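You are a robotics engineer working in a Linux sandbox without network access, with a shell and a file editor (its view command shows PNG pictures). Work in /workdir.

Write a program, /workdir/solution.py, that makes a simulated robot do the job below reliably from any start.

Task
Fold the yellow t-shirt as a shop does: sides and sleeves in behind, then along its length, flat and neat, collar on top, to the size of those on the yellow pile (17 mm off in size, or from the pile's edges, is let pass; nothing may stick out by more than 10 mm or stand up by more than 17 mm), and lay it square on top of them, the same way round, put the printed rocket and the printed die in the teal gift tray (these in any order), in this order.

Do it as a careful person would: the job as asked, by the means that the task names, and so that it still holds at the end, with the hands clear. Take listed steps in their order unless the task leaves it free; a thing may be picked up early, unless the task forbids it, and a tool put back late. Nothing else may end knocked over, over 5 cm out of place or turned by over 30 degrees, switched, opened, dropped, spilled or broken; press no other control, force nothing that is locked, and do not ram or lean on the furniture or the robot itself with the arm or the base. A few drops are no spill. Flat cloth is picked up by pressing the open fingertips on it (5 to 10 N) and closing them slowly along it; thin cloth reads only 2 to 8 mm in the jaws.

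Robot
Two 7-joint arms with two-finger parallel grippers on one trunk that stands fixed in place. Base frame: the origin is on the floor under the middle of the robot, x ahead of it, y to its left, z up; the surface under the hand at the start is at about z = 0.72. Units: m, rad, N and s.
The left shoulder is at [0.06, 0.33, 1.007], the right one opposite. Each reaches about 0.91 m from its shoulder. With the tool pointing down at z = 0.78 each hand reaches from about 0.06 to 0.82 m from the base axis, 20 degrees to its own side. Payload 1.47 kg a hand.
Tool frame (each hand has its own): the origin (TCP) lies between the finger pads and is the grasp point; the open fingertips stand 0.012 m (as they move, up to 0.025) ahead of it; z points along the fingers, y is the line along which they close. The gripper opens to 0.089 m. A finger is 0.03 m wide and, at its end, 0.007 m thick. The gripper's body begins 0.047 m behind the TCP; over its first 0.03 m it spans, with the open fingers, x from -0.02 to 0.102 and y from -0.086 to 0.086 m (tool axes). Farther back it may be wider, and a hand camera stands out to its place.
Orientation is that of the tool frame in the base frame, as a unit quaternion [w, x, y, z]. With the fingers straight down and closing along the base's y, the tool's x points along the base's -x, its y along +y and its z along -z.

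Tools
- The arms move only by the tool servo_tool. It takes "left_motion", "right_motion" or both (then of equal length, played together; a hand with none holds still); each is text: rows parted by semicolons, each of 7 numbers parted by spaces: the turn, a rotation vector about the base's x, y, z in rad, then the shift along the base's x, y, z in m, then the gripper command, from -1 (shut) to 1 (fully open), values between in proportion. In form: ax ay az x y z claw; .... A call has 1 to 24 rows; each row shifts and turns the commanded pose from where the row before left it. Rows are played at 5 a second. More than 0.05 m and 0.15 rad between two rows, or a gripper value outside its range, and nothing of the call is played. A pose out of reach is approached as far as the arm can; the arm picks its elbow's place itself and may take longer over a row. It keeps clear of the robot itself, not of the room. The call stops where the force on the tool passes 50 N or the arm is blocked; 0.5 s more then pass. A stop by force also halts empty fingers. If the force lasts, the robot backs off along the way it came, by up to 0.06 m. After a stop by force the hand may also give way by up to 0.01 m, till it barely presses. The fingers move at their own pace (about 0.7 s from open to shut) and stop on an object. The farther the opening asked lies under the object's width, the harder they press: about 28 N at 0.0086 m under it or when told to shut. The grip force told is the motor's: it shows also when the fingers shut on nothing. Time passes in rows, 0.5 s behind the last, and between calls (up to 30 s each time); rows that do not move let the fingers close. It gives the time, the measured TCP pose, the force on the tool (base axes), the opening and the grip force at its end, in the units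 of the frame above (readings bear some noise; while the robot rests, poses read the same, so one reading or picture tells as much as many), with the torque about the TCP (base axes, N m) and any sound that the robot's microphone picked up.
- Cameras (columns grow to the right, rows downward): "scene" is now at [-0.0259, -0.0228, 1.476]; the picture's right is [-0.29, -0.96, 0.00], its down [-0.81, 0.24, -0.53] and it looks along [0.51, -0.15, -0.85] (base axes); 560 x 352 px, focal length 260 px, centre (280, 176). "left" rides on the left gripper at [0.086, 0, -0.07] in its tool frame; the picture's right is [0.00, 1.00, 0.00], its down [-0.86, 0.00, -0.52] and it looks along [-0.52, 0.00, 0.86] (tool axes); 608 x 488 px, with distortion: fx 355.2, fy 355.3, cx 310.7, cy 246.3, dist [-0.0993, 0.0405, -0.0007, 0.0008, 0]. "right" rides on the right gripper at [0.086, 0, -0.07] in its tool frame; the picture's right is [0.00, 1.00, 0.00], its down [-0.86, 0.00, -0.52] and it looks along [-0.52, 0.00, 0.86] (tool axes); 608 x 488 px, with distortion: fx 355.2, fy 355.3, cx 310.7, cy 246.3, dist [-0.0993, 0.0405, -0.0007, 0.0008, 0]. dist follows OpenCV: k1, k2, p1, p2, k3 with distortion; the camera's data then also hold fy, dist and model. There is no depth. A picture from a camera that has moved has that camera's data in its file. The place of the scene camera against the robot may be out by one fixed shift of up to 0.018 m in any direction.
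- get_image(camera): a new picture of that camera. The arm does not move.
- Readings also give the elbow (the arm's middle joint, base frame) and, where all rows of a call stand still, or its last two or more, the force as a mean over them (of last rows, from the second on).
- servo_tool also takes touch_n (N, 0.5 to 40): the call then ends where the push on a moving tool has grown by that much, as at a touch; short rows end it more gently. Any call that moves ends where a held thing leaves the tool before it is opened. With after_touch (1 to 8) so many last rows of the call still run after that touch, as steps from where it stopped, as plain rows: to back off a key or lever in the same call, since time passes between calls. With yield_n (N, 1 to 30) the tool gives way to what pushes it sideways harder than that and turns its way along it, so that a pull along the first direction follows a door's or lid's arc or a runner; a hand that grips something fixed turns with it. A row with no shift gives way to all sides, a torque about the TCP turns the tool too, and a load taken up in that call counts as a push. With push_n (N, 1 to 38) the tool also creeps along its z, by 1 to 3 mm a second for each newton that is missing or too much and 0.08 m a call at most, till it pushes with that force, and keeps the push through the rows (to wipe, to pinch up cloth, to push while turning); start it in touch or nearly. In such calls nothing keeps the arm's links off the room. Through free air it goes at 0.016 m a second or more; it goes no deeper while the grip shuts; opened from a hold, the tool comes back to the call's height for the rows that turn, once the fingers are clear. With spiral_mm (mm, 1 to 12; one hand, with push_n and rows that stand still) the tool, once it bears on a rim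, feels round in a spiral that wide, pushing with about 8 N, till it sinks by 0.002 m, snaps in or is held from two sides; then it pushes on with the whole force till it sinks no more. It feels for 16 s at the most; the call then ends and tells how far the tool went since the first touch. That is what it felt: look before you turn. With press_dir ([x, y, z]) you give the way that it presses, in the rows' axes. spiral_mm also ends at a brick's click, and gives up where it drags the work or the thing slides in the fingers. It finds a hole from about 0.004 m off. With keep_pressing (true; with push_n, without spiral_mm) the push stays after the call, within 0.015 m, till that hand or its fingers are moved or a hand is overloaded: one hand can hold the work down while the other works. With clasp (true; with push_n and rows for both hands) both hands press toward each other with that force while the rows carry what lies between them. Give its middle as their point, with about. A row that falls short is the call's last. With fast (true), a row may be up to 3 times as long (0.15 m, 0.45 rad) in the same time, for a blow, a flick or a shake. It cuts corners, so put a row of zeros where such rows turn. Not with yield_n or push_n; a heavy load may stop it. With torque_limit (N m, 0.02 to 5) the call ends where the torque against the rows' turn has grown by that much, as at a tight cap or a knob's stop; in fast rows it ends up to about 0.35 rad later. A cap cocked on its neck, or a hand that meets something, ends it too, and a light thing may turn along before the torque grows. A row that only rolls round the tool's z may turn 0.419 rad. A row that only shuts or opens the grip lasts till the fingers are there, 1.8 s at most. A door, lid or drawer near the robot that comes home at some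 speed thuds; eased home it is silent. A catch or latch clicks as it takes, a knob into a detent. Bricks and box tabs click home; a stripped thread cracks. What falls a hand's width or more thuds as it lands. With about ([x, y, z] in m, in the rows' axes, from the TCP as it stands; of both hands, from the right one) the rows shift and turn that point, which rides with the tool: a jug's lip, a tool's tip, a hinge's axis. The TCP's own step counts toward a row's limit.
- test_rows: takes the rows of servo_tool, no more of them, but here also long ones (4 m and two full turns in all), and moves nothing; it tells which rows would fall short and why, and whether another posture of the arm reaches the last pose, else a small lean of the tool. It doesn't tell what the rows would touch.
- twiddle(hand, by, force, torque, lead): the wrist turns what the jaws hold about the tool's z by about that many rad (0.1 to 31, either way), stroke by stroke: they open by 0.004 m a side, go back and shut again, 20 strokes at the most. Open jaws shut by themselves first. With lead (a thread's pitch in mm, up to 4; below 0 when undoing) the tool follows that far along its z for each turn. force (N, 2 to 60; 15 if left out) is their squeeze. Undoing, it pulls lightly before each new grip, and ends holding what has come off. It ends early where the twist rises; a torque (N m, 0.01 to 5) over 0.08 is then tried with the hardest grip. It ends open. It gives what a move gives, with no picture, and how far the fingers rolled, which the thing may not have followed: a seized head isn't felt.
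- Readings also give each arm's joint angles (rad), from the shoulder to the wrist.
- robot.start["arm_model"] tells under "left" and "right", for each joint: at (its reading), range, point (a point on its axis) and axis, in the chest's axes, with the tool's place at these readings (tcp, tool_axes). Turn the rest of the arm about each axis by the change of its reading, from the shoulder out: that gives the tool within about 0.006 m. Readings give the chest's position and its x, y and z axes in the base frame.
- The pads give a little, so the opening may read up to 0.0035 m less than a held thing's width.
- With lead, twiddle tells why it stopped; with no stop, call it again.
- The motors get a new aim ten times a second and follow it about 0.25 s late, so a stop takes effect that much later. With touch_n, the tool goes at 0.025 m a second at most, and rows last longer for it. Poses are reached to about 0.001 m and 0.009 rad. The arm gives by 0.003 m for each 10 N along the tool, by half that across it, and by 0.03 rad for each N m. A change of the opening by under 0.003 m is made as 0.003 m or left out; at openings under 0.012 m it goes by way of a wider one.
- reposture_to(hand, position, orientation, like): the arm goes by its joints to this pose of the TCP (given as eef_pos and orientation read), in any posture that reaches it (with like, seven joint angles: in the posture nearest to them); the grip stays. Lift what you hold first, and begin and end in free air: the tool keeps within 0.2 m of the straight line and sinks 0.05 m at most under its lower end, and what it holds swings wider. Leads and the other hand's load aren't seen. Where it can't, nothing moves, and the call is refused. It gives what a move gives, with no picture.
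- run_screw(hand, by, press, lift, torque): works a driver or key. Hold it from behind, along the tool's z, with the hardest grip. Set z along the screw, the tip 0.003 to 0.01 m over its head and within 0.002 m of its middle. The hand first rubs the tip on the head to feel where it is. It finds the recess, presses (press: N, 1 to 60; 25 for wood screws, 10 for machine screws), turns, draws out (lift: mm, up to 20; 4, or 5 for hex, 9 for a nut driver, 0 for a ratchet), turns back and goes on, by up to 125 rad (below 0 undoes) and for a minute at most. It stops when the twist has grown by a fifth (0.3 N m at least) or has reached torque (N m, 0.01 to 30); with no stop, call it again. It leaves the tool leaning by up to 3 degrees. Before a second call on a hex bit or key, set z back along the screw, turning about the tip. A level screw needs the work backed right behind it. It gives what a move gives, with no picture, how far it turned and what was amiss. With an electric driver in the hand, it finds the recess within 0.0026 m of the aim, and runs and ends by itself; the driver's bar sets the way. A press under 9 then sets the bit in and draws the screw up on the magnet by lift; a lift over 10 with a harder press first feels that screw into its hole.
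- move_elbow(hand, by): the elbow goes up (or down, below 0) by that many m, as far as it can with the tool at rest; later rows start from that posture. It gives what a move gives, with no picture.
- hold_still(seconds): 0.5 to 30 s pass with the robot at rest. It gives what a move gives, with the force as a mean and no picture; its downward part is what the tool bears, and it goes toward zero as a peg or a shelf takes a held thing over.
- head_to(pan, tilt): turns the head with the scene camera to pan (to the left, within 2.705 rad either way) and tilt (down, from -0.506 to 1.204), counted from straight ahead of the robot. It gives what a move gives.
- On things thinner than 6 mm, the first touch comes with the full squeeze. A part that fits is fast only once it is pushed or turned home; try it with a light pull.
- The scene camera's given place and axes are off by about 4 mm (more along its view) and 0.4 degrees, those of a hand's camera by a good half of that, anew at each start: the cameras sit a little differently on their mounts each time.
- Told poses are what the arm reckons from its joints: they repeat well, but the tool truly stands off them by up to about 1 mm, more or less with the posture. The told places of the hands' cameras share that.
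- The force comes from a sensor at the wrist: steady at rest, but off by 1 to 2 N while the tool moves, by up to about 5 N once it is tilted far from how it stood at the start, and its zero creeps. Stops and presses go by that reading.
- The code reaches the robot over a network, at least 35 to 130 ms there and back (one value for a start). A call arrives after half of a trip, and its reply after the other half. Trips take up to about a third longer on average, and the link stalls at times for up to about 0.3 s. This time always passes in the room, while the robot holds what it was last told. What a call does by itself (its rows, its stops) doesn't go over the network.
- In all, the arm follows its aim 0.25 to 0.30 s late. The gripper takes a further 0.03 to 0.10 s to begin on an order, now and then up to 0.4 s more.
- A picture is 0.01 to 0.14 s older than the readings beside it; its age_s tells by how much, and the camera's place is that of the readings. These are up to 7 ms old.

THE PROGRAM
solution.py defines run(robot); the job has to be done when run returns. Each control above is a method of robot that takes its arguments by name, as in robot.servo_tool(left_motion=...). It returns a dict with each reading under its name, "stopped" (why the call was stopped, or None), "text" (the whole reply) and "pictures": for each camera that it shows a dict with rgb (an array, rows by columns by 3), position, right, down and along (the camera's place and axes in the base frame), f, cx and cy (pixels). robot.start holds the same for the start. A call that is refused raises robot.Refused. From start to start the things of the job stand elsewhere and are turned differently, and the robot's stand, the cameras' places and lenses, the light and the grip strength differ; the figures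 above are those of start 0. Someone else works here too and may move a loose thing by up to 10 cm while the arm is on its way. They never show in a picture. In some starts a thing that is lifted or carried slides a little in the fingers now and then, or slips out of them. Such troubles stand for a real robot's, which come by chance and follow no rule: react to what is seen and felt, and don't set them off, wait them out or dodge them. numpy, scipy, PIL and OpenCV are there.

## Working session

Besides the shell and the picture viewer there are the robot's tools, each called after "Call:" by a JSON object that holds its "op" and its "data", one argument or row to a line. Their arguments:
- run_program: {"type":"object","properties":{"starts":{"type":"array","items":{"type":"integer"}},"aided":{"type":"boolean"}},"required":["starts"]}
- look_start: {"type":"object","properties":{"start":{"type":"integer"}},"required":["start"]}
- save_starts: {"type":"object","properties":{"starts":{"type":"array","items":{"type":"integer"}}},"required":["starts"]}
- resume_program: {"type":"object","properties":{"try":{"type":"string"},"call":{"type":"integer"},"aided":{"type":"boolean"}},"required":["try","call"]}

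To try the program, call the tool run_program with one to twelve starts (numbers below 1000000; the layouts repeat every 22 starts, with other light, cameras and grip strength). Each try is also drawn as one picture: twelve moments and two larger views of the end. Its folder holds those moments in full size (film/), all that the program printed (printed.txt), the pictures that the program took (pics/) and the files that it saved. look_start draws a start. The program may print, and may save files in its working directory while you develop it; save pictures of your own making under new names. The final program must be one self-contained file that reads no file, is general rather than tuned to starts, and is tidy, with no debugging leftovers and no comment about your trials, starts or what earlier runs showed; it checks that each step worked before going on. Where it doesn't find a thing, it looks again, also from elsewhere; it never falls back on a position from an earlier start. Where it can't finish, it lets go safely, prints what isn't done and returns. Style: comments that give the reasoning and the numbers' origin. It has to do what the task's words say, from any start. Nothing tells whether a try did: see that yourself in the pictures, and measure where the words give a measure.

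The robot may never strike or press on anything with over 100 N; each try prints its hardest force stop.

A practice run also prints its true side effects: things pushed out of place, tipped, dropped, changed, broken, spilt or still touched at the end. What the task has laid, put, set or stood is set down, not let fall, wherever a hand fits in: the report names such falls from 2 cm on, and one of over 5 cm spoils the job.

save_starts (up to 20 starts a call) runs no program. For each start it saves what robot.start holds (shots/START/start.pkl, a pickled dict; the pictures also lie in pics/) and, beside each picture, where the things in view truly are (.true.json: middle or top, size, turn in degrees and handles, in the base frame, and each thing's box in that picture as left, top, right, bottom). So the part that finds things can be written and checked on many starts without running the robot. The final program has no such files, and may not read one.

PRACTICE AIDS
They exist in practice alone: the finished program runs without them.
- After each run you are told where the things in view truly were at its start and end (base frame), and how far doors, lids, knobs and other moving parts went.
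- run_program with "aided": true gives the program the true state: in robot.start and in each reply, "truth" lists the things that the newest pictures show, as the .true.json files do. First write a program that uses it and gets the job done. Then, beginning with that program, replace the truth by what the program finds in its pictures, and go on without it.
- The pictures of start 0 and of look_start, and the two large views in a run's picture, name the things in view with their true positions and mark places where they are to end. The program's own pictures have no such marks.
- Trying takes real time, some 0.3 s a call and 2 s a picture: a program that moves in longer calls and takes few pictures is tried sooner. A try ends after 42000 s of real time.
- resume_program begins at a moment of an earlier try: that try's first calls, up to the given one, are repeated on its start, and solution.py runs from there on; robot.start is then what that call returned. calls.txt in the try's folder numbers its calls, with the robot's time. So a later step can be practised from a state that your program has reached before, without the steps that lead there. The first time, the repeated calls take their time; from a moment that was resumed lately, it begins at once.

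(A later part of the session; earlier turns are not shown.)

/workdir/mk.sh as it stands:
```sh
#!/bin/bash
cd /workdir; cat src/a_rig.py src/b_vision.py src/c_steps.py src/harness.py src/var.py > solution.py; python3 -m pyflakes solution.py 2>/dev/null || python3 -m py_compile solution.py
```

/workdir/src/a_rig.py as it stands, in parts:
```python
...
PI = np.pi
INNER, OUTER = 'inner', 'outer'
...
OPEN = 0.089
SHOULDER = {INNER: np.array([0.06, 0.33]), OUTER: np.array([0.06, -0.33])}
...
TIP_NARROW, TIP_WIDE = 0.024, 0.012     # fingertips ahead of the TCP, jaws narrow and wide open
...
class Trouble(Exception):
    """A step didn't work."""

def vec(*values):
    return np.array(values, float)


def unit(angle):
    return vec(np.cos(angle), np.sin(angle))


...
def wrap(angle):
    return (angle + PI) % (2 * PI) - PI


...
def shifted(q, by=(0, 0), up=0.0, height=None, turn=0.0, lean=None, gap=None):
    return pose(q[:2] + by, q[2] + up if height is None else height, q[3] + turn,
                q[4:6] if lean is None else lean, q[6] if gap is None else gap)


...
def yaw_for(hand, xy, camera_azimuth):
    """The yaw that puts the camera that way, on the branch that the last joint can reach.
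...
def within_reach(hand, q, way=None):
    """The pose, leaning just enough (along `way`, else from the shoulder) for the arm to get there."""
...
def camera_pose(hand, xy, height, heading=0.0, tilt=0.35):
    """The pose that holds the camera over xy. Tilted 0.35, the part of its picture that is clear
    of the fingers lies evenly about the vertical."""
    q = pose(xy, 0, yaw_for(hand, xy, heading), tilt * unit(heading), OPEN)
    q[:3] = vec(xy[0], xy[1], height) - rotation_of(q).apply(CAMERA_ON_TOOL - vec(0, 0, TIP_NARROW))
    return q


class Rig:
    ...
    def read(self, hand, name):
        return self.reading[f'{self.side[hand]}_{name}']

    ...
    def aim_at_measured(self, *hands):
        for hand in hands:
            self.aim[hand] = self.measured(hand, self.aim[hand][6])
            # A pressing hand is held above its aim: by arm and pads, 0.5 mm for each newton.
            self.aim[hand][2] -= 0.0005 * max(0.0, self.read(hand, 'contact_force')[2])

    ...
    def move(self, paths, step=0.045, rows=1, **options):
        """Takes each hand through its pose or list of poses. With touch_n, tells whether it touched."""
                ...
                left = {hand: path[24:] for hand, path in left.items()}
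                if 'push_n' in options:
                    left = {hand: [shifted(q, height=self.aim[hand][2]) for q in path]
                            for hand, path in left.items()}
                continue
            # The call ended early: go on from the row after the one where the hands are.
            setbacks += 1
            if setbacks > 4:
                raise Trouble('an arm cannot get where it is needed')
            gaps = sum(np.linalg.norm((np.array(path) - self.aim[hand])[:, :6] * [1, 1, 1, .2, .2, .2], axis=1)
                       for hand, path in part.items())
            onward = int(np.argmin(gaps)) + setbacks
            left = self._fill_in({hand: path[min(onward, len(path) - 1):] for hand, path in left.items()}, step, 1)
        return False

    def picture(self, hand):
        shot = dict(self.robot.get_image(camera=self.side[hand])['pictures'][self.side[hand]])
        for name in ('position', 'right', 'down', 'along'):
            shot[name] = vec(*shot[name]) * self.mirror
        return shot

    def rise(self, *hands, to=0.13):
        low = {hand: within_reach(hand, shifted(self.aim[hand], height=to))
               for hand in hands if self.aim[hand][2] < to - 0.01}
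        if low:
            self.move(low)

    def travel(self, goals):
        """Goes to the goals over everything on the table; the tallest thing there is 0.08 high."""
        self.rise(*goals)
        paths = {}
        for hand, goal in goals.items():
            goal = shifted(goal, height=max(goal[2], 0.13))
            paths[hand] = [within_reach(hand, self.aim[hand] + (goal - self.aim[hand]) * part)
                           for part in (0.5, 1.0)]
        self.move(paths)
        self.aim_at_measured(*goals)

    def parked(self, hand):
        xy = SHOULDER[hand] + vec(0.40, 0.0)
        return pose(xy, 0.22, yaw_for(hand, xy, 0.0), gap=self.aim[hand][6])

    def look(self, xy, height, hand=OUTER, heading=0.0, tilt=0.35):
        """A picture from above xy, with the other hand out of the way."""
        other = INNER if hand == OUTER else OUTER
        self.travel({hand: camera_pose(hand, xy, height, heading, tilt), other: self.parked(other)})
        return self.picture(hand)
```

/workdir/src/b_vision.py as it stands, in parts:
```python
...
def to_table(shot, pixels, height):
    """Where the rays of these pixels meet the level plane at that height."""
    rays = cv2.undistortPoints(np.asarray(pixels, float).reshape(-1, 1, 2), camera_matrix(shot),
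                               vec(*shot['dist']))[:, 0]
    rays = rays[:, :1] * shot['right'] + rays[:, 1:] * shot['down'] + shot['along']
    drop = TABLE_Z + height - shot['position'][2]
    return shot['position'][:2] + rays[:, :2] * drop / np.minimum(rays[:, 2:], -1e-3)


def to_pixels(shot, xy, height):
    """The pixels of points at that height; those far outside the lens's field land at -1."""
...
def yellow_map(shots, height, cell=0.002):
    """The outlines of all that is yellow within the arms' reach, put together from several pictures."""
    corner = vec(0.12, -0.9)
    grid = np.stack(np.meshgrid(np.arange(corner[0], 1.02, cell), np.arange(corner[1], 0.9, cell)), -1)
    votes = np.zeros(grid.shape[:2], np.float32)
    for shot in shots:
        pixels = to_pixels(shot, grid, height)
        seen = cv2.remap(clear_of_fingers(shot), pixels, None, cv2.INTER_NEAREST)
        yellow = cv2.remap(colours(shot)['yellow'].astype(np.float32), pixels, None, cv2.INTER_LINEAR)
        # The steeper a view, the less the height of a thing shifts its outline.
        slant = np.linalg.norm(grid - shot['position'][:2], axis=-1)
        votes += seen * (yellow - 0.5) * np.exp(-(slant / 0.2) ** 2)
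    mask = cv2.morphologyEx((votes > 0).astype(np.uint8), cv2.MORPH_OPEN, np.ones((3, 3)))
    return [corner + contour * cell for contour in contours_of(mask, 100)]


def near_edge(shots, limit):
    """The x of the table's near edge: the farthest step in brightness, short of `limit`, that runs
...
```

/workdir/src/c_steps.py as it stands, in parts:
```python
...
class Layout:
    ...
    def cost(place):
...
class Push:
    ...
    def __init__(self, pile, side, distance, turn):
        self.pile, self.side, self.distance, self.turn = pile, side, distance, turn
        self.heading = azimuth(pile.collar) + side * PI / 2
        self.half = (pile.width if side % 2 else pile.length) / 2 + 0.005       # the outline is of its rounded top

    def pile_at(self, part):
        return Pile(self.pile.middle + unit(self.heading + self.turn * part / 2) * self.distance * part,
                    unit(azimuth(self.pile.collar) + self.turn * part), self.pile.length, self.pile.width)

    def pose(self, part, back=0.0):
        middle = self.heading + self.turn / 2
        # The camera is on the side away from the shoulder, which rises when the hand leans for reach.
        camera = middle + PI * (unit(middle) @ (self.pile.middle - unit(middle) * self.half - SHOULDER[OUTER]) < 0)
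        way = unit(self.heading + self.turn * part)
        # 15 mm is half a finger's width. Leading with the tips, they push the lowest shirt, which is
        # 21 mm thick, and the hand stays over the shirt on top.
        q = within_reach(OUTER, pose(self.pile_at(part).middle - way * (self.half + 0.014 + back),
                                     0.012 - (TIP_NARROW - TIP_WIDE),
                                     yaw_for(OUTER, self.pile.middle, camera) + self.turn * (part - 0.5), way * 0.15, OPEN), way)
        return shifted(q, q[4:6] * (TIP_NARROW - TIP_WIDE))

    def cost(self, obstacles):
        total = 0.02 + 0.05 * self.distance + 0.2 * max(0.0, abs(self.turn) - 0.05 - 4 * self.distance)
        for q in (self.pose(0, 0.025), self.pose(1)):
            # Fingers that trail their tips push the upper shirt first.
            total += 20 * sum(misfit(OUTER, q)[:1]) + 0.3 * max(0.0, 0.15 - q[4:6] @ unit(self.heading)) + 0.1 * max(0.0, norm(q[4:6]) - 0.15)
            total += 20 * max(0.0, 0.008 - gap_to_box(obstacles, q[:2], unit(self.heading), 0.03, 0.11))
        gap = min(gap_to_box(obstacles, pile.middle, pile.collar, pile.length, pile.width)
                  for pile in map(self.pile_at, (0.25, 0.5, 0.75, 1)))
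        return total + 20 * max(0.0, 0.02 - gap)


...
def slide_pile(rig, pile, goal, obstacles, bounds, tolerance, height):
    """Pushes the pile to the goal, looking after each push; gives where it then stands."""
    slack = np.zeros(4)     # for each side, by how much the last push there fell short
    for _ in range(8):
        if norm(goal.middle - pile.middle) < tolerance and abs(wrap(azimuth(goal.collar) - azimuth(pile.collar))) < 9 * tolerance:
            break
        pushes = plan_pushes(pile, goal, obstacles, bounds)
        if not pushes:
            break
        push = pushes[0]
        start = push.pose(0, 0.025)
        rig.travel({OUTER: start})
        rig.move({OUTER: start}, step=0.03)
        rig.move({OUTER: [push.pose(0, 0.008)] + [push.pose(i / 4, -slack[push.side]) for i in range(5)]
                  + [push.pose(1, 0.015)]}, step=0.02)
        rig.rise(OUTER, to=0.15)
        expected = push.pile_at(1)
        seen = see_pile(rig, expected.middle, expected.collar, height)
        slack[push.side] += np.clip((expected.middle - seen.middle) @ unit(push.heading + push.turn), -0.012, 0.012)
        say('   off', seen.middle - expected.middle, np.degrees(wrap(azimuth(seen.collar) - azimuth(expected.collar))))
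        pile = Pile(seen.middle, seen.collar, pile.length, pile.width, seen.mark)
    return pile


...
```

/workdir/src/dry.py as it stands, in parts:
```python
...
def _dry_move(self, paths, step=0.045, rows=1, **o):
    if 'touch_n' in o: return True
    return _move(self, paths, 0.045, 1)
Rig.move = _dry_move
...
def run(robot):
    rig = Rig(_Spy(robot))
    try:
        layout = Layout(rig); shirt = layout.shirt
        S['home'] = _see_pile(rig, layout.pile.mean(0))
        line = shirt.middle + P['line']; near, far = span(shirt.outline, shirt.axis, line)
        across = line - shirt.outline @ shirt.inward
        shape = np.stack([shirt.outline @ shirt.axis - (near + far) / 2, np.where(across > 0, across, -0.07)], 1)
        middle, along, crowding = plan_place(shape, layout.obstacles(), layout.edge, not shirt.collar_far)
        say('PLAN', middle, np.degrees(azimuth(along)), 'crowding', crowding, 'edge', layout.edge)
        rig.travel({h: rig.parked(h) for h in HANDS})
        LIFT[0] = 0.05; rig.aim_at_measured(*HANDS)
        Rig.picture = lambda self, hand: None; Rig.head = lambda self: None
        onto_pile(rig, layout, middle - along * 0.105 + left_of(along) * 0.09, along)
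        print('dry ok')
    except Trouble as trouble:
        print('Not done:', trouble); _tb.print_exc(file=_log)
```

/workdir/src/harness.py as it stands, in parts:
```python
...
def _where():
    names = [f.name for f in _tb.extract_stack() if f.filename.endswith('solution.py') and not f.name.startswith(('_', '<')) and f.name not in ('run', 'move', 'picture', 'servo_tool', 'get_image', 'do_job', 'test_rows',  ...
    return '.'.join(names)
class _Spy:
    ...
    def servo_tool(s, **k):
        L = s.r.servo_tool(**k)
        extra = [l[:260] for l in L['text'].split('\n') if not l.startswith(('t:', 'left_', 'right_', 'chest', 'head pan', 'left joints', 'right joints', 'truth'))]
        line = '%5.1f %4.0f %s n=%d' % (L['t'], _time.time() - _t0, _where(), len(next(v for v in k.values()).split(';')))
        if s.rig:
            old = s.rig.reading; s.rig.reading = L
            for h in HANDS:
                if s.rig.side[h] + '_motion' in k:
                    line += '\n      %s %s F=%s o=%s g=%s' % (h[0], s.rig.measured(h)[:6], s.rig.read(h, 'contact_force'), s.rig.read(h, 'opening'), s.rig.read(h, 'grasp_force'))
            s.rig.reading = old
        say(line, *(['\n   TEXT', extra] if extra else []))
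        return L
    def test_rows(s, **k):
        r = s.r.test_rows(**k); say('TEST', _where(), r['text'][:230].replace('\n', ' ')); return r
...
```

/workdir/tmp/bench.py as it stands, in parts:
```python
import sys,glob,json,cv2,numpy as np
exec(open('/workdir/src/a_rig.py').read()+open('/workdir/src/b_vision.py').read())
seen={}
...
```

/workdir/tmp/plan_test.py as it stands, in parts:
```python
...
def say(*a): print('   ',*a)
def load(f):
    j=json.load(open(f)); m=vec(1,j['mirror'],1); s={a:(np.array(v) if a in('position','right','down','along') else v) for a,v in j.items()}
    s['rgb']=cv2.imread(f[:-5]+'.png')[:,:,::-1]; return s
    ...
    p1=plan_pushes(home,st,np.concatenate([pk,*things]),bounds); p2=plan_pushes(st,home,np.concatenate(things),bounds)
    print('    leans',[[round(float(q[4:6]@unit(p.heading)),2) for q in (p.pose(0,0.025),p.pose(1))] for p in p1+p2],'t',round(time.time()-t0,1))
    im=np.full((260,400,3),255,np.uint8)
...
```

View /workdir/tmp/a.png

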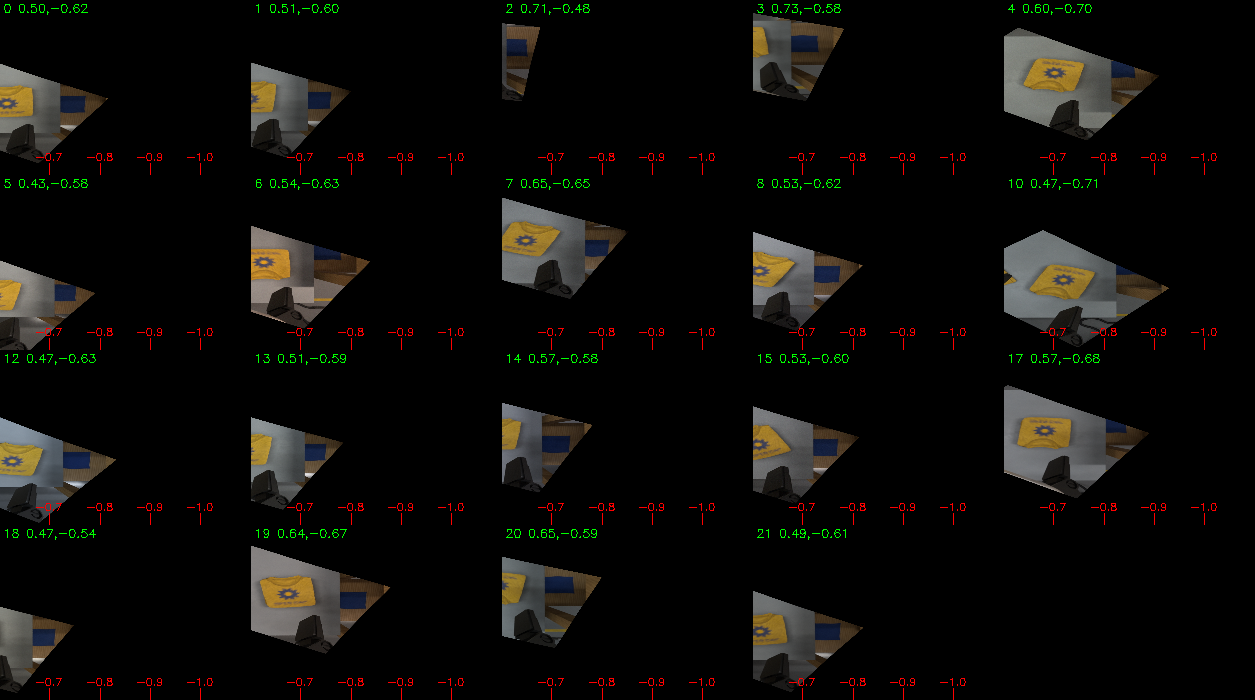

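```bash
cd /workdir && cat > tmp/bench2.py <<'E'
import sys,glob,json,cv2,numpy as np,pickle
exec(open('/workdir/src/a_rig.py').read()+open('/workdir/src/b_vision.py').read())
t=[]
for lay in (0,1,8,12,6,10,20,2,4,19):
    st=pickle.load(open(f'/workdir/shots/{lay}/start.pkl','rb')); p=st['pictures']['scene']
    m=vec(1,-1 if lay in (2,3,4,6,9,10,16,17,20) else 1,1)
    s={a:(np.array(v)*m if a in('position','right','down','along') else v) for a,v in p.items()}; s.setdefault('dist',[0]*5)
    im=p['rgb'][:,:,::-1]; col=[]
    for h in (0.18,0):
        x=np.arange(1.2,0.0,-0.01); y=np.arange(-0.6,-1.1,-0.002)
        g=np.stack(np.broadcast_arrays(x[:,None],y[None]),-1)
        v=cv2.remap(im,to_pixels(s,g,h),None,cv2.INTER_LINEAR)
        for yy in (-0.7,-0.8,-0.9,-1.0): c=int((-0.6-yy)/0.002); v[::4,c]=(0,0,255)
        cv2.putText(v,f"{lay} h{h}",(3,12),0,0.4,(0,255,0)); col.append(v)
    t.append(np.vstack(col))
cv2.imwrite('/workdir/tmp/a.png',np.vstack([np.hstack(t[i:i+5]) for i in range(0,len(t),5)]))
E
python3 tmp/bench2.py; grep -ho '"name": "wax rag", "centre": \[[^]]*\]' -r runs/01*/p*.json shots 2>/dev/null | sort | uniq -c | head -30
```

```text
      1 "name": "wax rag", "centre": [0.5, 0.97, 0.903]
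      1 "name": "wax rag", "centre": [0.55, 1.02, 0.903]
      2 "name": "wax rag", "centre": [0.601, -0.97, 0.903]
```

View /workdir/tmp/a.png

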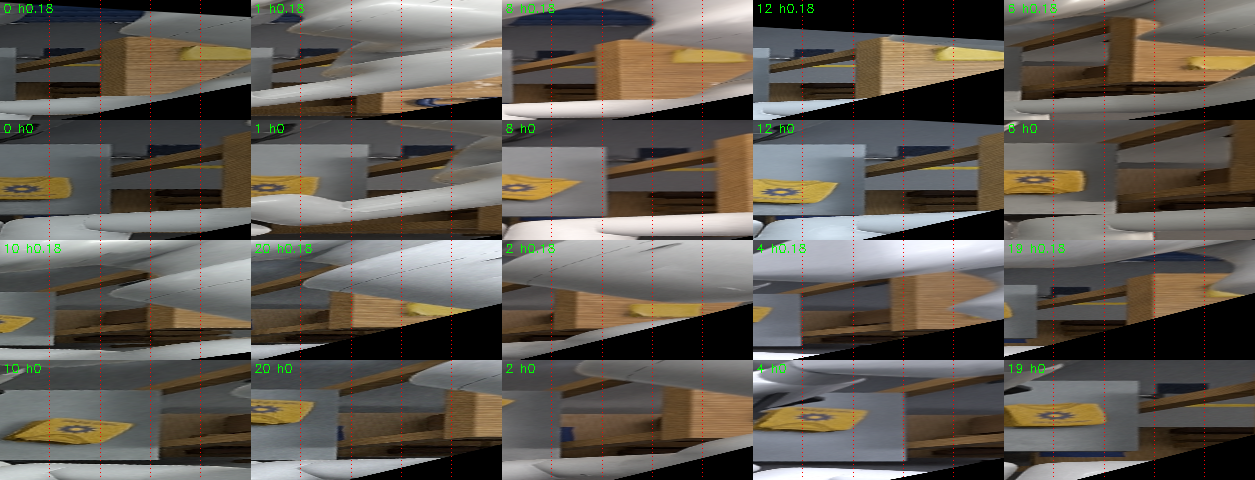

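```bash
cd /workdir
python3 - <<'E'
import pickle,numpy as np
np.set_printoptions(precision=3,suppress=True)
st=pickle.load(open('/workdir/shots/1/start.pkl','rb'))
for h in ('left','right'):
    m=st['arm_model'][h]
    print(h, m if not isinstance(m,dict) else '')
    if isinstance(m,dict):
        for k,v in m.items(): print('  ',k,v)
E
tail -n 12 runs/012_start1/calls.txt | cut -c1-300; grep -v '^  File\|^    [a-z~^]\|^              [f^]\|^Trace' runs/012_start1/log.txt | tail -42 | cut -c1-170 | head -30
```

```text
left 
   at [1.56015, -0.51993, -1.17338, 2.15409, -0.50562, 1.24617, -2.52636]
   range [[-3.05433, 3.05433], [-2.02458, 2.05949], [-3.05433, 3.05433], [-0.05236, 3.15905], [-3.05433, 3.05433], [-1.65806, 3.10669], [-3.05433, 3.05433]]
   point [[0.06, 0.33, 0.0], [0.06, 0.33, 0.0], [0.0584, 0.4756, 0.2543], [0.107, 0.4584, 0.2644], [0.4118, 0.2898, 0.22], [0.4118, 0.2898, 0.22], [0.4742, 0.246, 0.1231]]
   axis [[0.0, 0.0, -1.0], [0.9999, 0.0107, 0.0], [0.0053, -0.4968, -0.8679], [0.3784, 0.8043, -0.4581], [-0.7755, 0.5457, 0.3175], [0.5758, 0.8176, 0.0014], [-0.0021, -0.0002, 1.0]]
   slides [False, False, False, False, False, False, False]
   tcp [0.4745, 0.2461, -0.0267]
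   tool_axes [[-1.0, -0.0016, -0.0021], [-0.0016, 1.0, 0.0002], [0.0021, 0.0002, -1.0]]
right 
   at [-0.80355, 0.81751, 1.45299, 1.65387, -0.82083, 1.42681, -2.39512]
   range [[-3.05433, 3.05433], [-2.02458, 2.05949], [-3.05433, 3.05433], [-0.05236, 3.15905], [-3.05433, 3.05433], [-1.65806, 3.10669], [-3.05433, 3.05433]]
   point [[0.06, -0.33, 0.0], [0.06, -0.33, 0.0], [0.2084, -0.4838, 0.2004], [0.2488, -0.4507, 0.1959], [0.5415, -0.2567, 0.1995], [0.5415, -0.2567, 0.1995], [0.5973, -0.2049, 0.1026]]
   axis [[0.0, 0.0, 1.0], [0.7198, 0.6942, 0.0], [0.5064, -0.525, 0.6841], [-0.387, 0.5706, 0.7243], [0.7259, 0.6729, -0.1423], [-0.6798, 0.7334, 0.0001], [0.0008, 0.0009, -1.0]]
   slides [False, False, False, False, False, False, False]
   tcp [0.5974, -0.2048, -0.0472]
   tool_axes [[-1.0, -0.001, -0.0008], [-0.001, 1.0, 0.0009], [0.0008, 0.0009, -1.0]]
15 25.9 s servo_tool
16 27.7 s servo_tool
17 28.7 s servo_tool
18 33.3 s servo_tool
19 34.9 s servo_tool
20 36.1 s servo_tool
21 39.3 s servo_tool
22 42.7 s servo_tool
23 43.5 s servo_tool
24 44.3 s servo_tool
25 45.2 s servo_tool
26 46.0 s servo_tool
      o [ 0.412 -0.143  0.24  -2.643  0.351  0.195] F=[0.2, -0.5, -0.1] o=0.0887 g=0.0
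PACKAGE [ 0.441 -0.124] 95.0
SWING [84.    24.     0.11   0.016  0.37   0.022] hitch [ 0.714 -0.071] STATION [ 0.4  -0.36] 18.0
 21.4   59 onto_pile.swing_round.hover.travel n=6
      o [ 0.433 -0.122  0.14  -3.053  0.025 -0.3  ] F=[-0.2, 0.1, -0.1] o=0.0443 g=0.0
 23.2   62 onto_pile.swing_round.hover n=5
      o [ 0.431 -0.023  0.064 -3.053  0.025 -0.298] F=[0.0, -0.1, 0.4] o=0.0443 g=0.1
 25.0   66 onto_pile.swing_round.pinch n=2
      o [ 0.432 -0.021  0.014 -3.053  0.025 -0.298] F=[0.0, -0.2, 0.1] o=0.0443 g=0.0
 25.9   68 onto_pile.swing_round.pinch n=1
      o [ 0.432 -0.021  0.014 -3.053  0.025 -0.298] F=[-0.1, 0.2, 0.1] o=0.0443 g=0.1
 27.7   73 onto_pile.swing_round.pinch n=6
      o [ 0.433 -0.041  0.02  -3.057  0.025 -0.298] F=[-0.4, 0.1, -0.2] o=0.0 g=22.2
 28.7   75 onto_pile.swing_round.pinch n=1
      o [ 0.433 -0.041  0.046 -3.057  0.025 -0.298] F=[-0.2, 0.1, -0.3] o=0.0 g=22.2
 33.3   85 onto_pile.swing_round.carry n=19
      o [ 0.714 -0.07   0.016 -4.297 -0.01  -0.008] F=[-0.1, 0.2, 0.3] o=0.0 g=21.3
 34.9   89 onto_pile.swing_round.let_go n=5
      o [ 0.745 -0.055  0.036 -4.297  0.122  0.04 ] F=[0.3, 0.1, 0.1] o=0.0251 g=0.2
 36.1   91 onto_pile.swing_round.let_go.rise n=3
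      o [ 0.745 -0.056  0.13  -4.298  0.144  0.045] F=[-0.2, -0.1, 0.3] o=0.0251 g=0.0
 39.3   98 onto_pile.see_package.look.travel n=12
      i [0.46 0.33 0.22 3.14 0.   0.  ] F=[-0.4, -0.3, 0.0] o=0.0887 g=0.0
      o [ 0.601 -0.122  0.241 -2.772  0.374  0.148] F=[0.4, 0.1, 0.6] o=0.0883 g=0.0
PACKAGE [ 0.631 -0.108] 24.000000000000004
PUSHES 0.058 [(2, 0.074, 5), (1, 0.238, 16)]
 42.7  108 onto_pile.slide_pile.travel n=12
      o [ 0.665 -0.586  0.133 -3.176 -0.1   -0.006] F=[0.0, 0.1, 0.0] o=0.0883 g=0.1 
   TEXT ['right hand out of reach, approached as far as the arm can: row 12 (row 12: joint 1 at its end (1 is at the shoulder); short by 0.017 m and 0.017 rad)']
 43.5  110 onto_pile.slide_pile.travel n=1
```

```bash
cd /workdir && python3 - <<'E'
a=open('src/a_rig.py').read()
def rep(old,new):
    global a
    assert old in a, old
    a=a.replace(old,new,1)
rep('''    def travel(self, goals):
        """Goes to the goals over everything on the table; the tallest thing there is 0.08 high."""
        self.rise(*goals)
        paths = {}
        for hand, goal in goals.items():
            goal = shifted(goal, height=max(goal[2], 0.13))
            paths[hand] = [within_reach(hand, self.aim[hand] + (goal - self.aim[hand]) * part)
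                           for part in (0.5, 1.0)]
        self.move(paths)
        self.aim_at_measured(*goals)
''','''    def untwist(self, hand):
        """The shoulder has two ways to hold the same arm. In the one with its second joint below 0,
        the first joint is at its stop when the arm reaches ahead, so the other one is taken."""
        joints = vec(*self.read(hand, 'joint angles'))
        if joints[1] < 0 and abs(joints[0]) > 0.9:
            joints[:3] = wrap(joints[0] + PI), -joints[1], wrap(joints[2] + PI)
            self.rise(hand, to=0.2)
            try:
                self.reading = self.robot.reposture_to(
                    hand=self.side[hand], position=list(self.read(hand, 'eef_pos')),
                    orientation=list(self.read(hand, 'orientation')), like=joints.tolist())
            except self.robot.Refused:
                pass
            self.aim_at_measured(hand)

    def travel(self, goals, tries=2):
        """Goes to the goals over everything on the table; the tallest thing there is 0.08 high."""
        self.rise(*goals)
        paths = {}
        for hand, goal in goals.items():
            goal = shifted(goal, height=max(goal[2], 0.13))
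            paths[hand] = [within_reach(hand, self.aim[hand] + (goal - self.aim[hand]) * part)
                           for part in (0.5, 1.0)]
        try:
            self.move(paths)
        except OutOfReach:
            if tries == 1:
                raise
            for hand in goals:
                self.untwist(hand)
            self.travel(goals, tries - 1)
        self.aim_at_measured(*goals)
''')
rep("raise Trouble('an arm cannot get where it is needed')","raise OutOfReach('an arm cannot get where it is needed')")
rep('''def vec(*values):''','''class OutOfReach(Trouble):
    """An arm fell short of a pose."""


def vec(*values):''')
rep('''        self.travel({hand: camera_pose(hand, xy, height, heading, tilt), other: self.parked(other)})
        return self.picture(hand)''','''        self.travel({hand: camera_pose(hand, xy, height, heading, tilt), other: self.parked(other)})
        shot = self.picture(hand)
        self.untwist(other)
        self.untwist(hand)
        return shot''')
open('src/a_rig.py','w').write(a)

a=open('src/c_steps.py').read()
i=a.index("    def pose(self, part, back=0.0):"); j=a.index("    def cost(self, obstacles):")
a=a[:i]+'''    def pose(self, part, back=0.0):
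        way, midway = unit(self.heading + self.turn * part), self.heading + self.turn / 2
        xy = self.pile_at(part).middle - way * (self.half + 0.014 + back)      # half a finger's width behind
        # Leading with their tips, the fingers push the lowest shirt, which is 21 mm thick, and the hand
        # stays over the shirt on top. From outside they lean less, as furniture stands by the table.
        q = pose(xy, 0.012 - (TIP_NARROW - TIP_WIDE), 0, way * (0.08 if self.inward else 0.15), OPEN)
        if self.inward and self.camera_behind:
            q[4:6] = way * min(0.08, 4 * self.distance * part - 0.45)
        q = within_reach(OUTER, q, way)
        lean = q[4:6] @ way
        q[3] = yaw_for(OUTER, xy, midway + PI * self.camera_behind) + self.turn * (part - 0.5)
        return shifted(q, way * (lean * (TIP_NARROW - TIP_WIDE) + min(0.0, lean) * (0.035 if back > 0 else 0.012)))

'''+a[j:]
rep('''# the outline is of its rounded top
''','''# the outline is of its rounded top
        self.inward = unit(self.heading)[1] > 0.5
        # The camera is on the side away from the shoulder, which rises when the hand leans for reach.
        # Pushing inward, it only may stand out behind if the hand leans far over the pile anyway.
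        self.camera_behind = False
        start = self.pose(0, 0.022)
        self.camera_behind = bool(start[4:6] @ unit(self.heading) < -0.2 if self.inward else
                                  unit(self.heading + turn / 2) @ (start[:2] - SHOULDER[OUTER]) < 0)
''')
a=a.replace("push.pose(0, 0.025)","push.pose(0, 0.022)").replace("self.pose(0, 0.025)","self.pose(0, 0.022)")
rep("0.3 * max(0.0, 0.15 - q[4:6] @ unit(self.heading))","0.3 * max(0.0, 0.05 - q[4:6] @ unit(self.heading))")
rep('''        rig.move({OUTER: start}, step=0.03)
        rig.move({OUTER: [push.pose(0, 0.008)]''','''        if rig.move({OUTER: start}, step=0.03, touch_n=8):
            rig.rise(OUTER, to=0.15)
            raise Trouble('the hand finds no room behind the pile')
        rig.move({OUTER: [push.pose(0, 0.008)]''')
open('src/c_steps.py','w').write(a)

a=open('src/harness.py').read()
rep("F=%s o=%s g=%s' % (","F=%s o=%s q=%s' % (")
rep("s.rig.read(h, 'grasp_force'))","' '.join('%.1f' % v for v in s.rig.read(h, 'joint angles')))")
rep("    def test_rows(s, **k):","""    def reposture_to(s, **k):
        try: L = s.r.reposture_to(**k)
        except s.Refused as e: say('REPOSTURE refused', _where(), e); raise
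        say('%5.1f REPOSTURE' % L['t'], _where(), k['hand'], np.array(k['like']), '->', L[k['hand'] + '_joint angles'], L['stopped']); return L
    def test_rows(s, **k):""")
open('src/harness.py','w').write(a)
d=open('src/dry.py').read()
d=d.replace("    if 'touch_n' in o: return True\n","").replace("LIFT[0] = 0.05","LIFT[0] = 0.045")
open('src/dry.py','w').write(d)
E
sed -i 's/p.pose(0,0.025)/p.pose(0,0.022)/g; s/for p in p1+p2\],/for p in p1+p2],[int(p.camera_behind) for p in p1+p2],/' tmp/plan_test.py; python3 tmp/plan_test.py | cut -c1-200
```

```text
0 F place [ 0.36  -0.228] -85 crowd 0.0 home [ 0.5   -0.616] 1
    SWING [84.    12.     0.11   0.     0.036  0.02 ] hitch [ 0.736 -0.117] STATION [ 0.4  -0.36] 18.0
    PUSHES 0.056 [(2, 0.049, 3), (1, 0.263, 14)]
    PUSHES 0.056 [(3, 0.263, -14), (0, 0.049, -3)]
    leans [[0.15, 0.15], [0.08, 0.08], [0.15, 0.15], [0.15, 0.15]] [1, 0, 1, 0] t 0.9
1 F place [ 0.36  -0.236] -85 crowd 0.0 home [ 0.52  -0.597] -3
    SWING [84.    24.     0.11   0.016  0.37   0.023] hitch [ 0.714 -0.071] STATION [ 0.4  -0.36] 18.0
    PUSHES 0.056 [(2, 0.078, 5), (1, 0.24, 16)]
    PUSHES 0.056 [(3, 0.24, -16), (0, 0.078, -5)]
    leans [[0.15, 0.15], [0.08, 0.08], [0.15, 0.14], [0.15, 0.15]] [1, 0, 1, 0] t 1.0
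2 N place [ 0.33  -0.196] -75 crowd 0.0 home [ 0.712 -0.476] 152
    SWING [68.     0.     0.03   0.     0.024  0.047] hitch [ 0.677 -0.061] STATION [ 0.42 -0.33] -155.0
    PUSHES 0.63 [(1, 0.08, 9), (0, 0.213, 23), (3, 0.196, 21)]
    PUSHES 0.082 [(1, 0.16, -19), (2, 0.232, -28), (3, 0.047, -6)]
    leans [[-0.05, 0.15], [-0.43, 0.14], [0.08, 0.07], [0.15, 0.14], [0.09, 0.13], [0.08, 0.08]] [1, 1, 0, 1, 0, 0] t 1.0
3 N place [ 0.345 -0.204] -80 crowd 0.0 home [ 0.73  -0.576] -175
    SWING [68.     0.     0.03   0.     0.024  0.026] hitch [ 0.697 -0.082] STATION [ 0.42  -0.345] -155.0
    PUSHES 0.916 [(3, 0.28, 10), (0, 0.259, 9), (3, 0.044, 1)]
    PUSHES 0.085 [(1, 0.28, -11), (2, 0.22, -9), (1, 0.004, 0)]
    leans [[-0.65, 0.08], [-0.25, 0.15], [0.08, 0.08], [0.15, 0.15], [0.15, 0.15], [0.15, 0.15]] [1, 1, 0, 0, 0, 0] t 1.3
4 N place [ 0.33  -0.316] -75 crowd 0.0 home [ 0.598 -0.702] 169
    SWING [68.     0.     0.11   0.     0.03   0.037] hitch [ 0.757 -0.181] STATION [ 0.4  -0.36] -155.0
    PUSHES 0.143 [(3, 0.28, 18), (0, 0.172, 11), (3, 0.107, 7)]
    PUSHES 0.063 [(1, 0.336, -26), (2, 0.129, -10)]
    leans [[-0.06, 0.08], [0.03, 0.15], [0.08, 0.08], [0.15, 0.13], [0.15, 0.15]] [0, 1, 0, 1, 0] t 1.3
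5 F place [ 0.405 -0.172] -90 crowd 0.0 home [ 0.427 -0.585] -9
    SWING [84.    12.     0.05   0.     0.035  0.026] hitch [ 0.725 -0.083] STATION [ 0.4  -0.36] 18.0
    PUSHES 0.052 [(2, 0.008, 1), (1, 0.225, 26)]
    PUSHES 0.052 [(3, 0.225, -26), (0, 0.008, -1)]
    leans [[0.15, 0.15], [0.08, 0.07], [0.15, 0.13], [0.13, 0.15]] [1, 0, 1, 0] t 1.0
6 N place [ 0.345 -0.204] -80 crowd 0.0 home [ 0.543 -0.627] -179
    SWING [76.     0.     0.09   0.     0.028  0.026] hitch [ 0.731 -0.113] STATION [ 0.4   -0.345] -155.0
    PUSHES 0.064 [(0, 0.065, 4), (3, 0.297, 19)]
    PUSHES 0.058 [(1, 0.297, -19), (2, 0.065, -4)]
    leans [[0.03, 0.15], [0.08, 0.08], [0.15, 0.14], [0.15, 0.15]] [1, 0, 1, 0] t 1.1
7 F place [ 0.375 -0.268] -85 crowd 0.0 home [ 0.65 -0.65] -21
    SWING [84.    12.     0.15   0.006  0.208  0.043] hitch [ 0.79  -0.149] STATION [ 0.443 -0.345] 25.000000000000004
    PUSHES 0.491 [(1, 0.26, 21), (2, 0.225, 18), (1, 0.09, 7)]
    PUSHES 0.062 [(3, 0.274, -29), (0, 0.161, -17)]
    leans [[0.08, 0.07], [-0.35, 0.14], [0.08, 0.08], [0.15, 0.13], [0.15, 0.14]] [0, 1, 0, 1, 0] t 1.2
8 F place [ 0.375 -0.196] -85 crowd 0.0 home [ 0.526 -0.617] -24
    SWING [84.     0.     0.09   0.009  0.202  0.043] hitch [ 0.741 -0.143] STATION [ 0.4  -0.36] 25.000000000000004
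    PUSHES 0.062 [(2, 0.098, 14), (1, 0.231, 34)]
    PUSHES 0.056 [(3, 0.231, -34), (0, 0.098, -14)]
    leans [[0.03, 0.15], [0.08, 0.07], [0.15, 0.12], [0.15, 0.15]] [1, 0, 1, 0] t 1.0
9 N place [ 0.33  -0.332] -75 crowd 0.0 home [ 0.668 -0.681] -167
    SWING [76.    12.     0.13   0.     0.033  0.026] hitch [ 0.736 -0.169] STATION [ 0.4   -0.375] -155.0
    PUSHES 0.614 [(3, 0.24, 5), (0, 0.156, 3), (3, 0.141, 3)]
    PUSHES 0.086 [(1, 0.3, -7), (2, 0.147, -3), (1, 0.071, -2)]
    leans [[-0.53, 0.08], [0.07, 0.15], [0.08, 0.08], [0.15, 0.15], [0.15, 0.15], [0.15, 0.15]] [1, 1, 0, 0, 0, 0] t 1.5
10 N place [ 0.345 -0.212] -75 crowd 0.0 home [ 0.465 -0.718] 163
    SWING [76.    12.     0.03   0.     0.031  0.045] hitch [ 0.653 -0.07 ] STATION [ 0.4   -0.375] -155.0
    PUSHES 0.062 [(3, 0.368, 36), (0, 0.066, 6)]
    PUSHES 0.058 [(1, 0.336, -38), (2, 0.033, -4)]
    leans [[0.08, 0.06], [0.15, 0.15], [0.15, 0.12], [0.15, 0.15]] [0, 1, 1, 0] t 0.9
11 F place [ 0.36  -0.244] -80 crowd 0.0 home [ 0.63  -0.609] -28
    SWING [84.     0.     0.13   0.01   0.233  0.042] hitch [ 0.762 -0.182] STATION [ 0.4  -0.36] 18.0
    PUSHES 0.443 [(1, 0.04, 4), (2, 0.226, 24), (1, 0.168, 18)]
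    PUSHES 0.06 [(3, 0.191, -22), (0, 0.215, -24)]
    leans [[0.08, 0.08], [-0.33, 0.14], [0.08, 0.08], [0.15, 0.14], [0.07, 0.14]] [0, 1, 0, 1, 0] t 1.2
12 F place [ 0.375 -0.236] -85 crowd 0.0 home [ 0.468 -0.628] -11
    SWING [60.    24.     0.05   0.     0.054  0.034] hitch [ 0.721 -0.015] STATION [ 0.455 -0.345] 25.000000000000004
    PUSHES 0.056 [(0, 0.033, 4), (1, 0.292, 32)]
    PUSHES 0.055 [(2, 0.018, -2), (3, 0.277, -34)]
    leans [[0.15, 0.15], [0.08, 0.07], [0.15, 0.15], [0.15, 0.12]] [0, 0, 1, 1] t 1.1
13 F place [ 0.375 -0.204] -85 crowd 0.0 home [ 0.511 -0.586] -6
    SWING [68.     0.     0.03   0.     0.027  0.024] hitch [ 0.731 -0.096] STATION [ 0.4  -0.36] 18.0
    PUSHES 0.055 [(2, 0.075, 6), (1, 0.225, 18)]
    PUSHES 0.055 [(3, 0.225, -18), (0, 0.075, -6)]
    leans [[0.15, 0.15], [0.08, 0.08], [0.15, 0.14], [0.15, 0.15]] [1, 0, 1, 0] t 1.1
14 F place [ 0.39 -0.18] -85 crowd 0.0 home [ 0.571 -0.585] -5
    SWING [76.     0.     0.03   0.     0.027  0.025] hitch [ 0.72 -0.1 ] STATION [ 0.4  -0.36] 18.0
    PUSHES 0.062 [(1, 0.264, 14), (2, 0.167, 9)]
    PUSHES 0.058 [(3, 0.226, -15), (0, 0.129, -9)]
    leans [[0.08, 0.08], [0.15, 0.15], [0.15, 0.14], [0.15, 0.15]] [0, 1, 1, 0] t 1.1
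15 F place [ 0.39  -0.188] -85 crowd 0.0 home [ 0.537 -0.609] 25
    SWING [76.     0.     0.03   0.     0.027  0.009] hitch [ 0.72  -0.108] STATION [ 0.4  -0.36] 25.000000000000004
    PUSHES 0.055 [(1, 0.284, 0), (2, 0.017, 0)]
    PUSHES 0.055 [(3, 0.284, 0), (0, 0.018, 0)]
    leans [[0.08, 0.08], [0.15, 0.15], [0.15, 0.15], [0.15, 0.15]] [0, 1, 0, 0] t 1.1
16 N place [ 0.345 -0.204] -80 crowd 0.0 home [ 0.632 -0.563] -159
    SWING [68.     0.     0.03   0.     0.024  0.012] hitch [ 0.697 -0.082] STATION [ 0.42  -0.345] -155.0
    PUSHES 0.107 [(3, 0.08, 1), (0, 0.109, 1), (3, 0.202, 2)]
    PUSHES 0.059 [(1, 0.28, -3), (2, 0.107, -1)]
    leans [[-0.04, 0.08], [0.07, 0.15], [0.08, 0.08], [0.15, 0.15], [0.15, 0.15]] [0, 1, 0, 0, 0] t 1.1
17 N place [ 0.345 -0.324] -75 crowd 0.0 home [ 0.567 -0.68 ] 177
    SWING [84.    12.     0.15   0.     0.037  0.031] hitch [ 0.752 -0.187] STATION [ 0.4  -0.36] -155.0
    PUSHES 0.082 [(3, 0.12, 8), (0, 0.098, 6), (3, 0.224, 14)]
    PUSHES 0.061 [(1, 0.33, -22), (2, 0.088, -6)]
    leans [[0.08, 0.08], [0.07, 0.15], [0.08, 0.08], [0.15, 0.14], [0.15, 0.15]] [0, 1, 0, 1, 0] t 1.4
18 F place [ 0.405 -0.204] -75 crowd 0.0 home [ 0.474 -0.545] 0
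    SWING [84.     0.     0.07   0.     0.033  0.019] hitch [ 0.743 -0.133] STATION [ 0.4  -0.36] 18.0
    PUSHES 0.051 [(2, 0.039, 3), (1, 0.189, 15)]
    PUSHES 0.051 [(3, 0.189, -15), (0, 0.039, -3)]
    leans [[0.15, 0.15], [0.08, 0.08], [0.15, 0.14], [0.15, 0.15]] [1, 0, 1, 0] t 1.0
19 F place [ 0.375 -0.188] -85 crowd 0.0 home [ 0.638 -0.674] 4
    SWING [76.     0.     0.03   0.     0.027  0.051] hitch [ 0.705 -0.108] STATION [ 0.447 -0.375] 25.000000000000004
    PUSHES 0.263 [(1, 0.22, 10), (2, 0.114, 5), (1, 0.124, 6)]
    PUSHES 0.081 [(3, 0.3, -15), (0, 0.099, -5), (3, 0.026, -1)]
    leans [[-0.45, 0.08], [0.05, 0.15], [0.08, 0.08], [0.15, 0.15], [0.15, 0.15], [0.15, 0.15]] [1, 1, 0, 0, 0, 0] t 1.2
20 N place [ 0.345 -0.196] -80 crowd 0.0 home [ 0.648 -0.592] 171
    SWING [68.     0.     0.03   0.     0.024  0.034] hitch [ 0.697 -0.074] STATION [ 0.42 -0.33] -155.0
    PUSHES 0.186 [(3, 0.26, 16), (0, 0.213, 13), (3, 0.06, 4)]
    PUSHES 0.061 [(1, 0.264, -21), (2, 0.162, -13)]
    leans [[0.08, 0.08], [-0.13, 0.15], [0.08, 0.08], [0.15, 0.14], [0.15, 0.15]] [0, 1, 0, 1, 0] t 1.3
21 F place [ 0.36  -0.244] -80 crowd 0.0 home [ 0.489 -0.616] 6
    SWING [68.     0.     0.05   0.     0.025  0.017] hitch [ 0.732 -0.122] STATION [ 0.4  -0.36] 18.0
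    PUSHES 0.055 [(2, 0.031, 1), (1, 0.267, 11)]
    PUSHES 0.055 [(3, 0.267, -11), (0, 0.031, -1)]
    leans [[0.15, 0.15], [0.08, 0.08], [0.15, 0.15], [0.15, 0.15]] [1, 0, 1, 0] t 1.1
```

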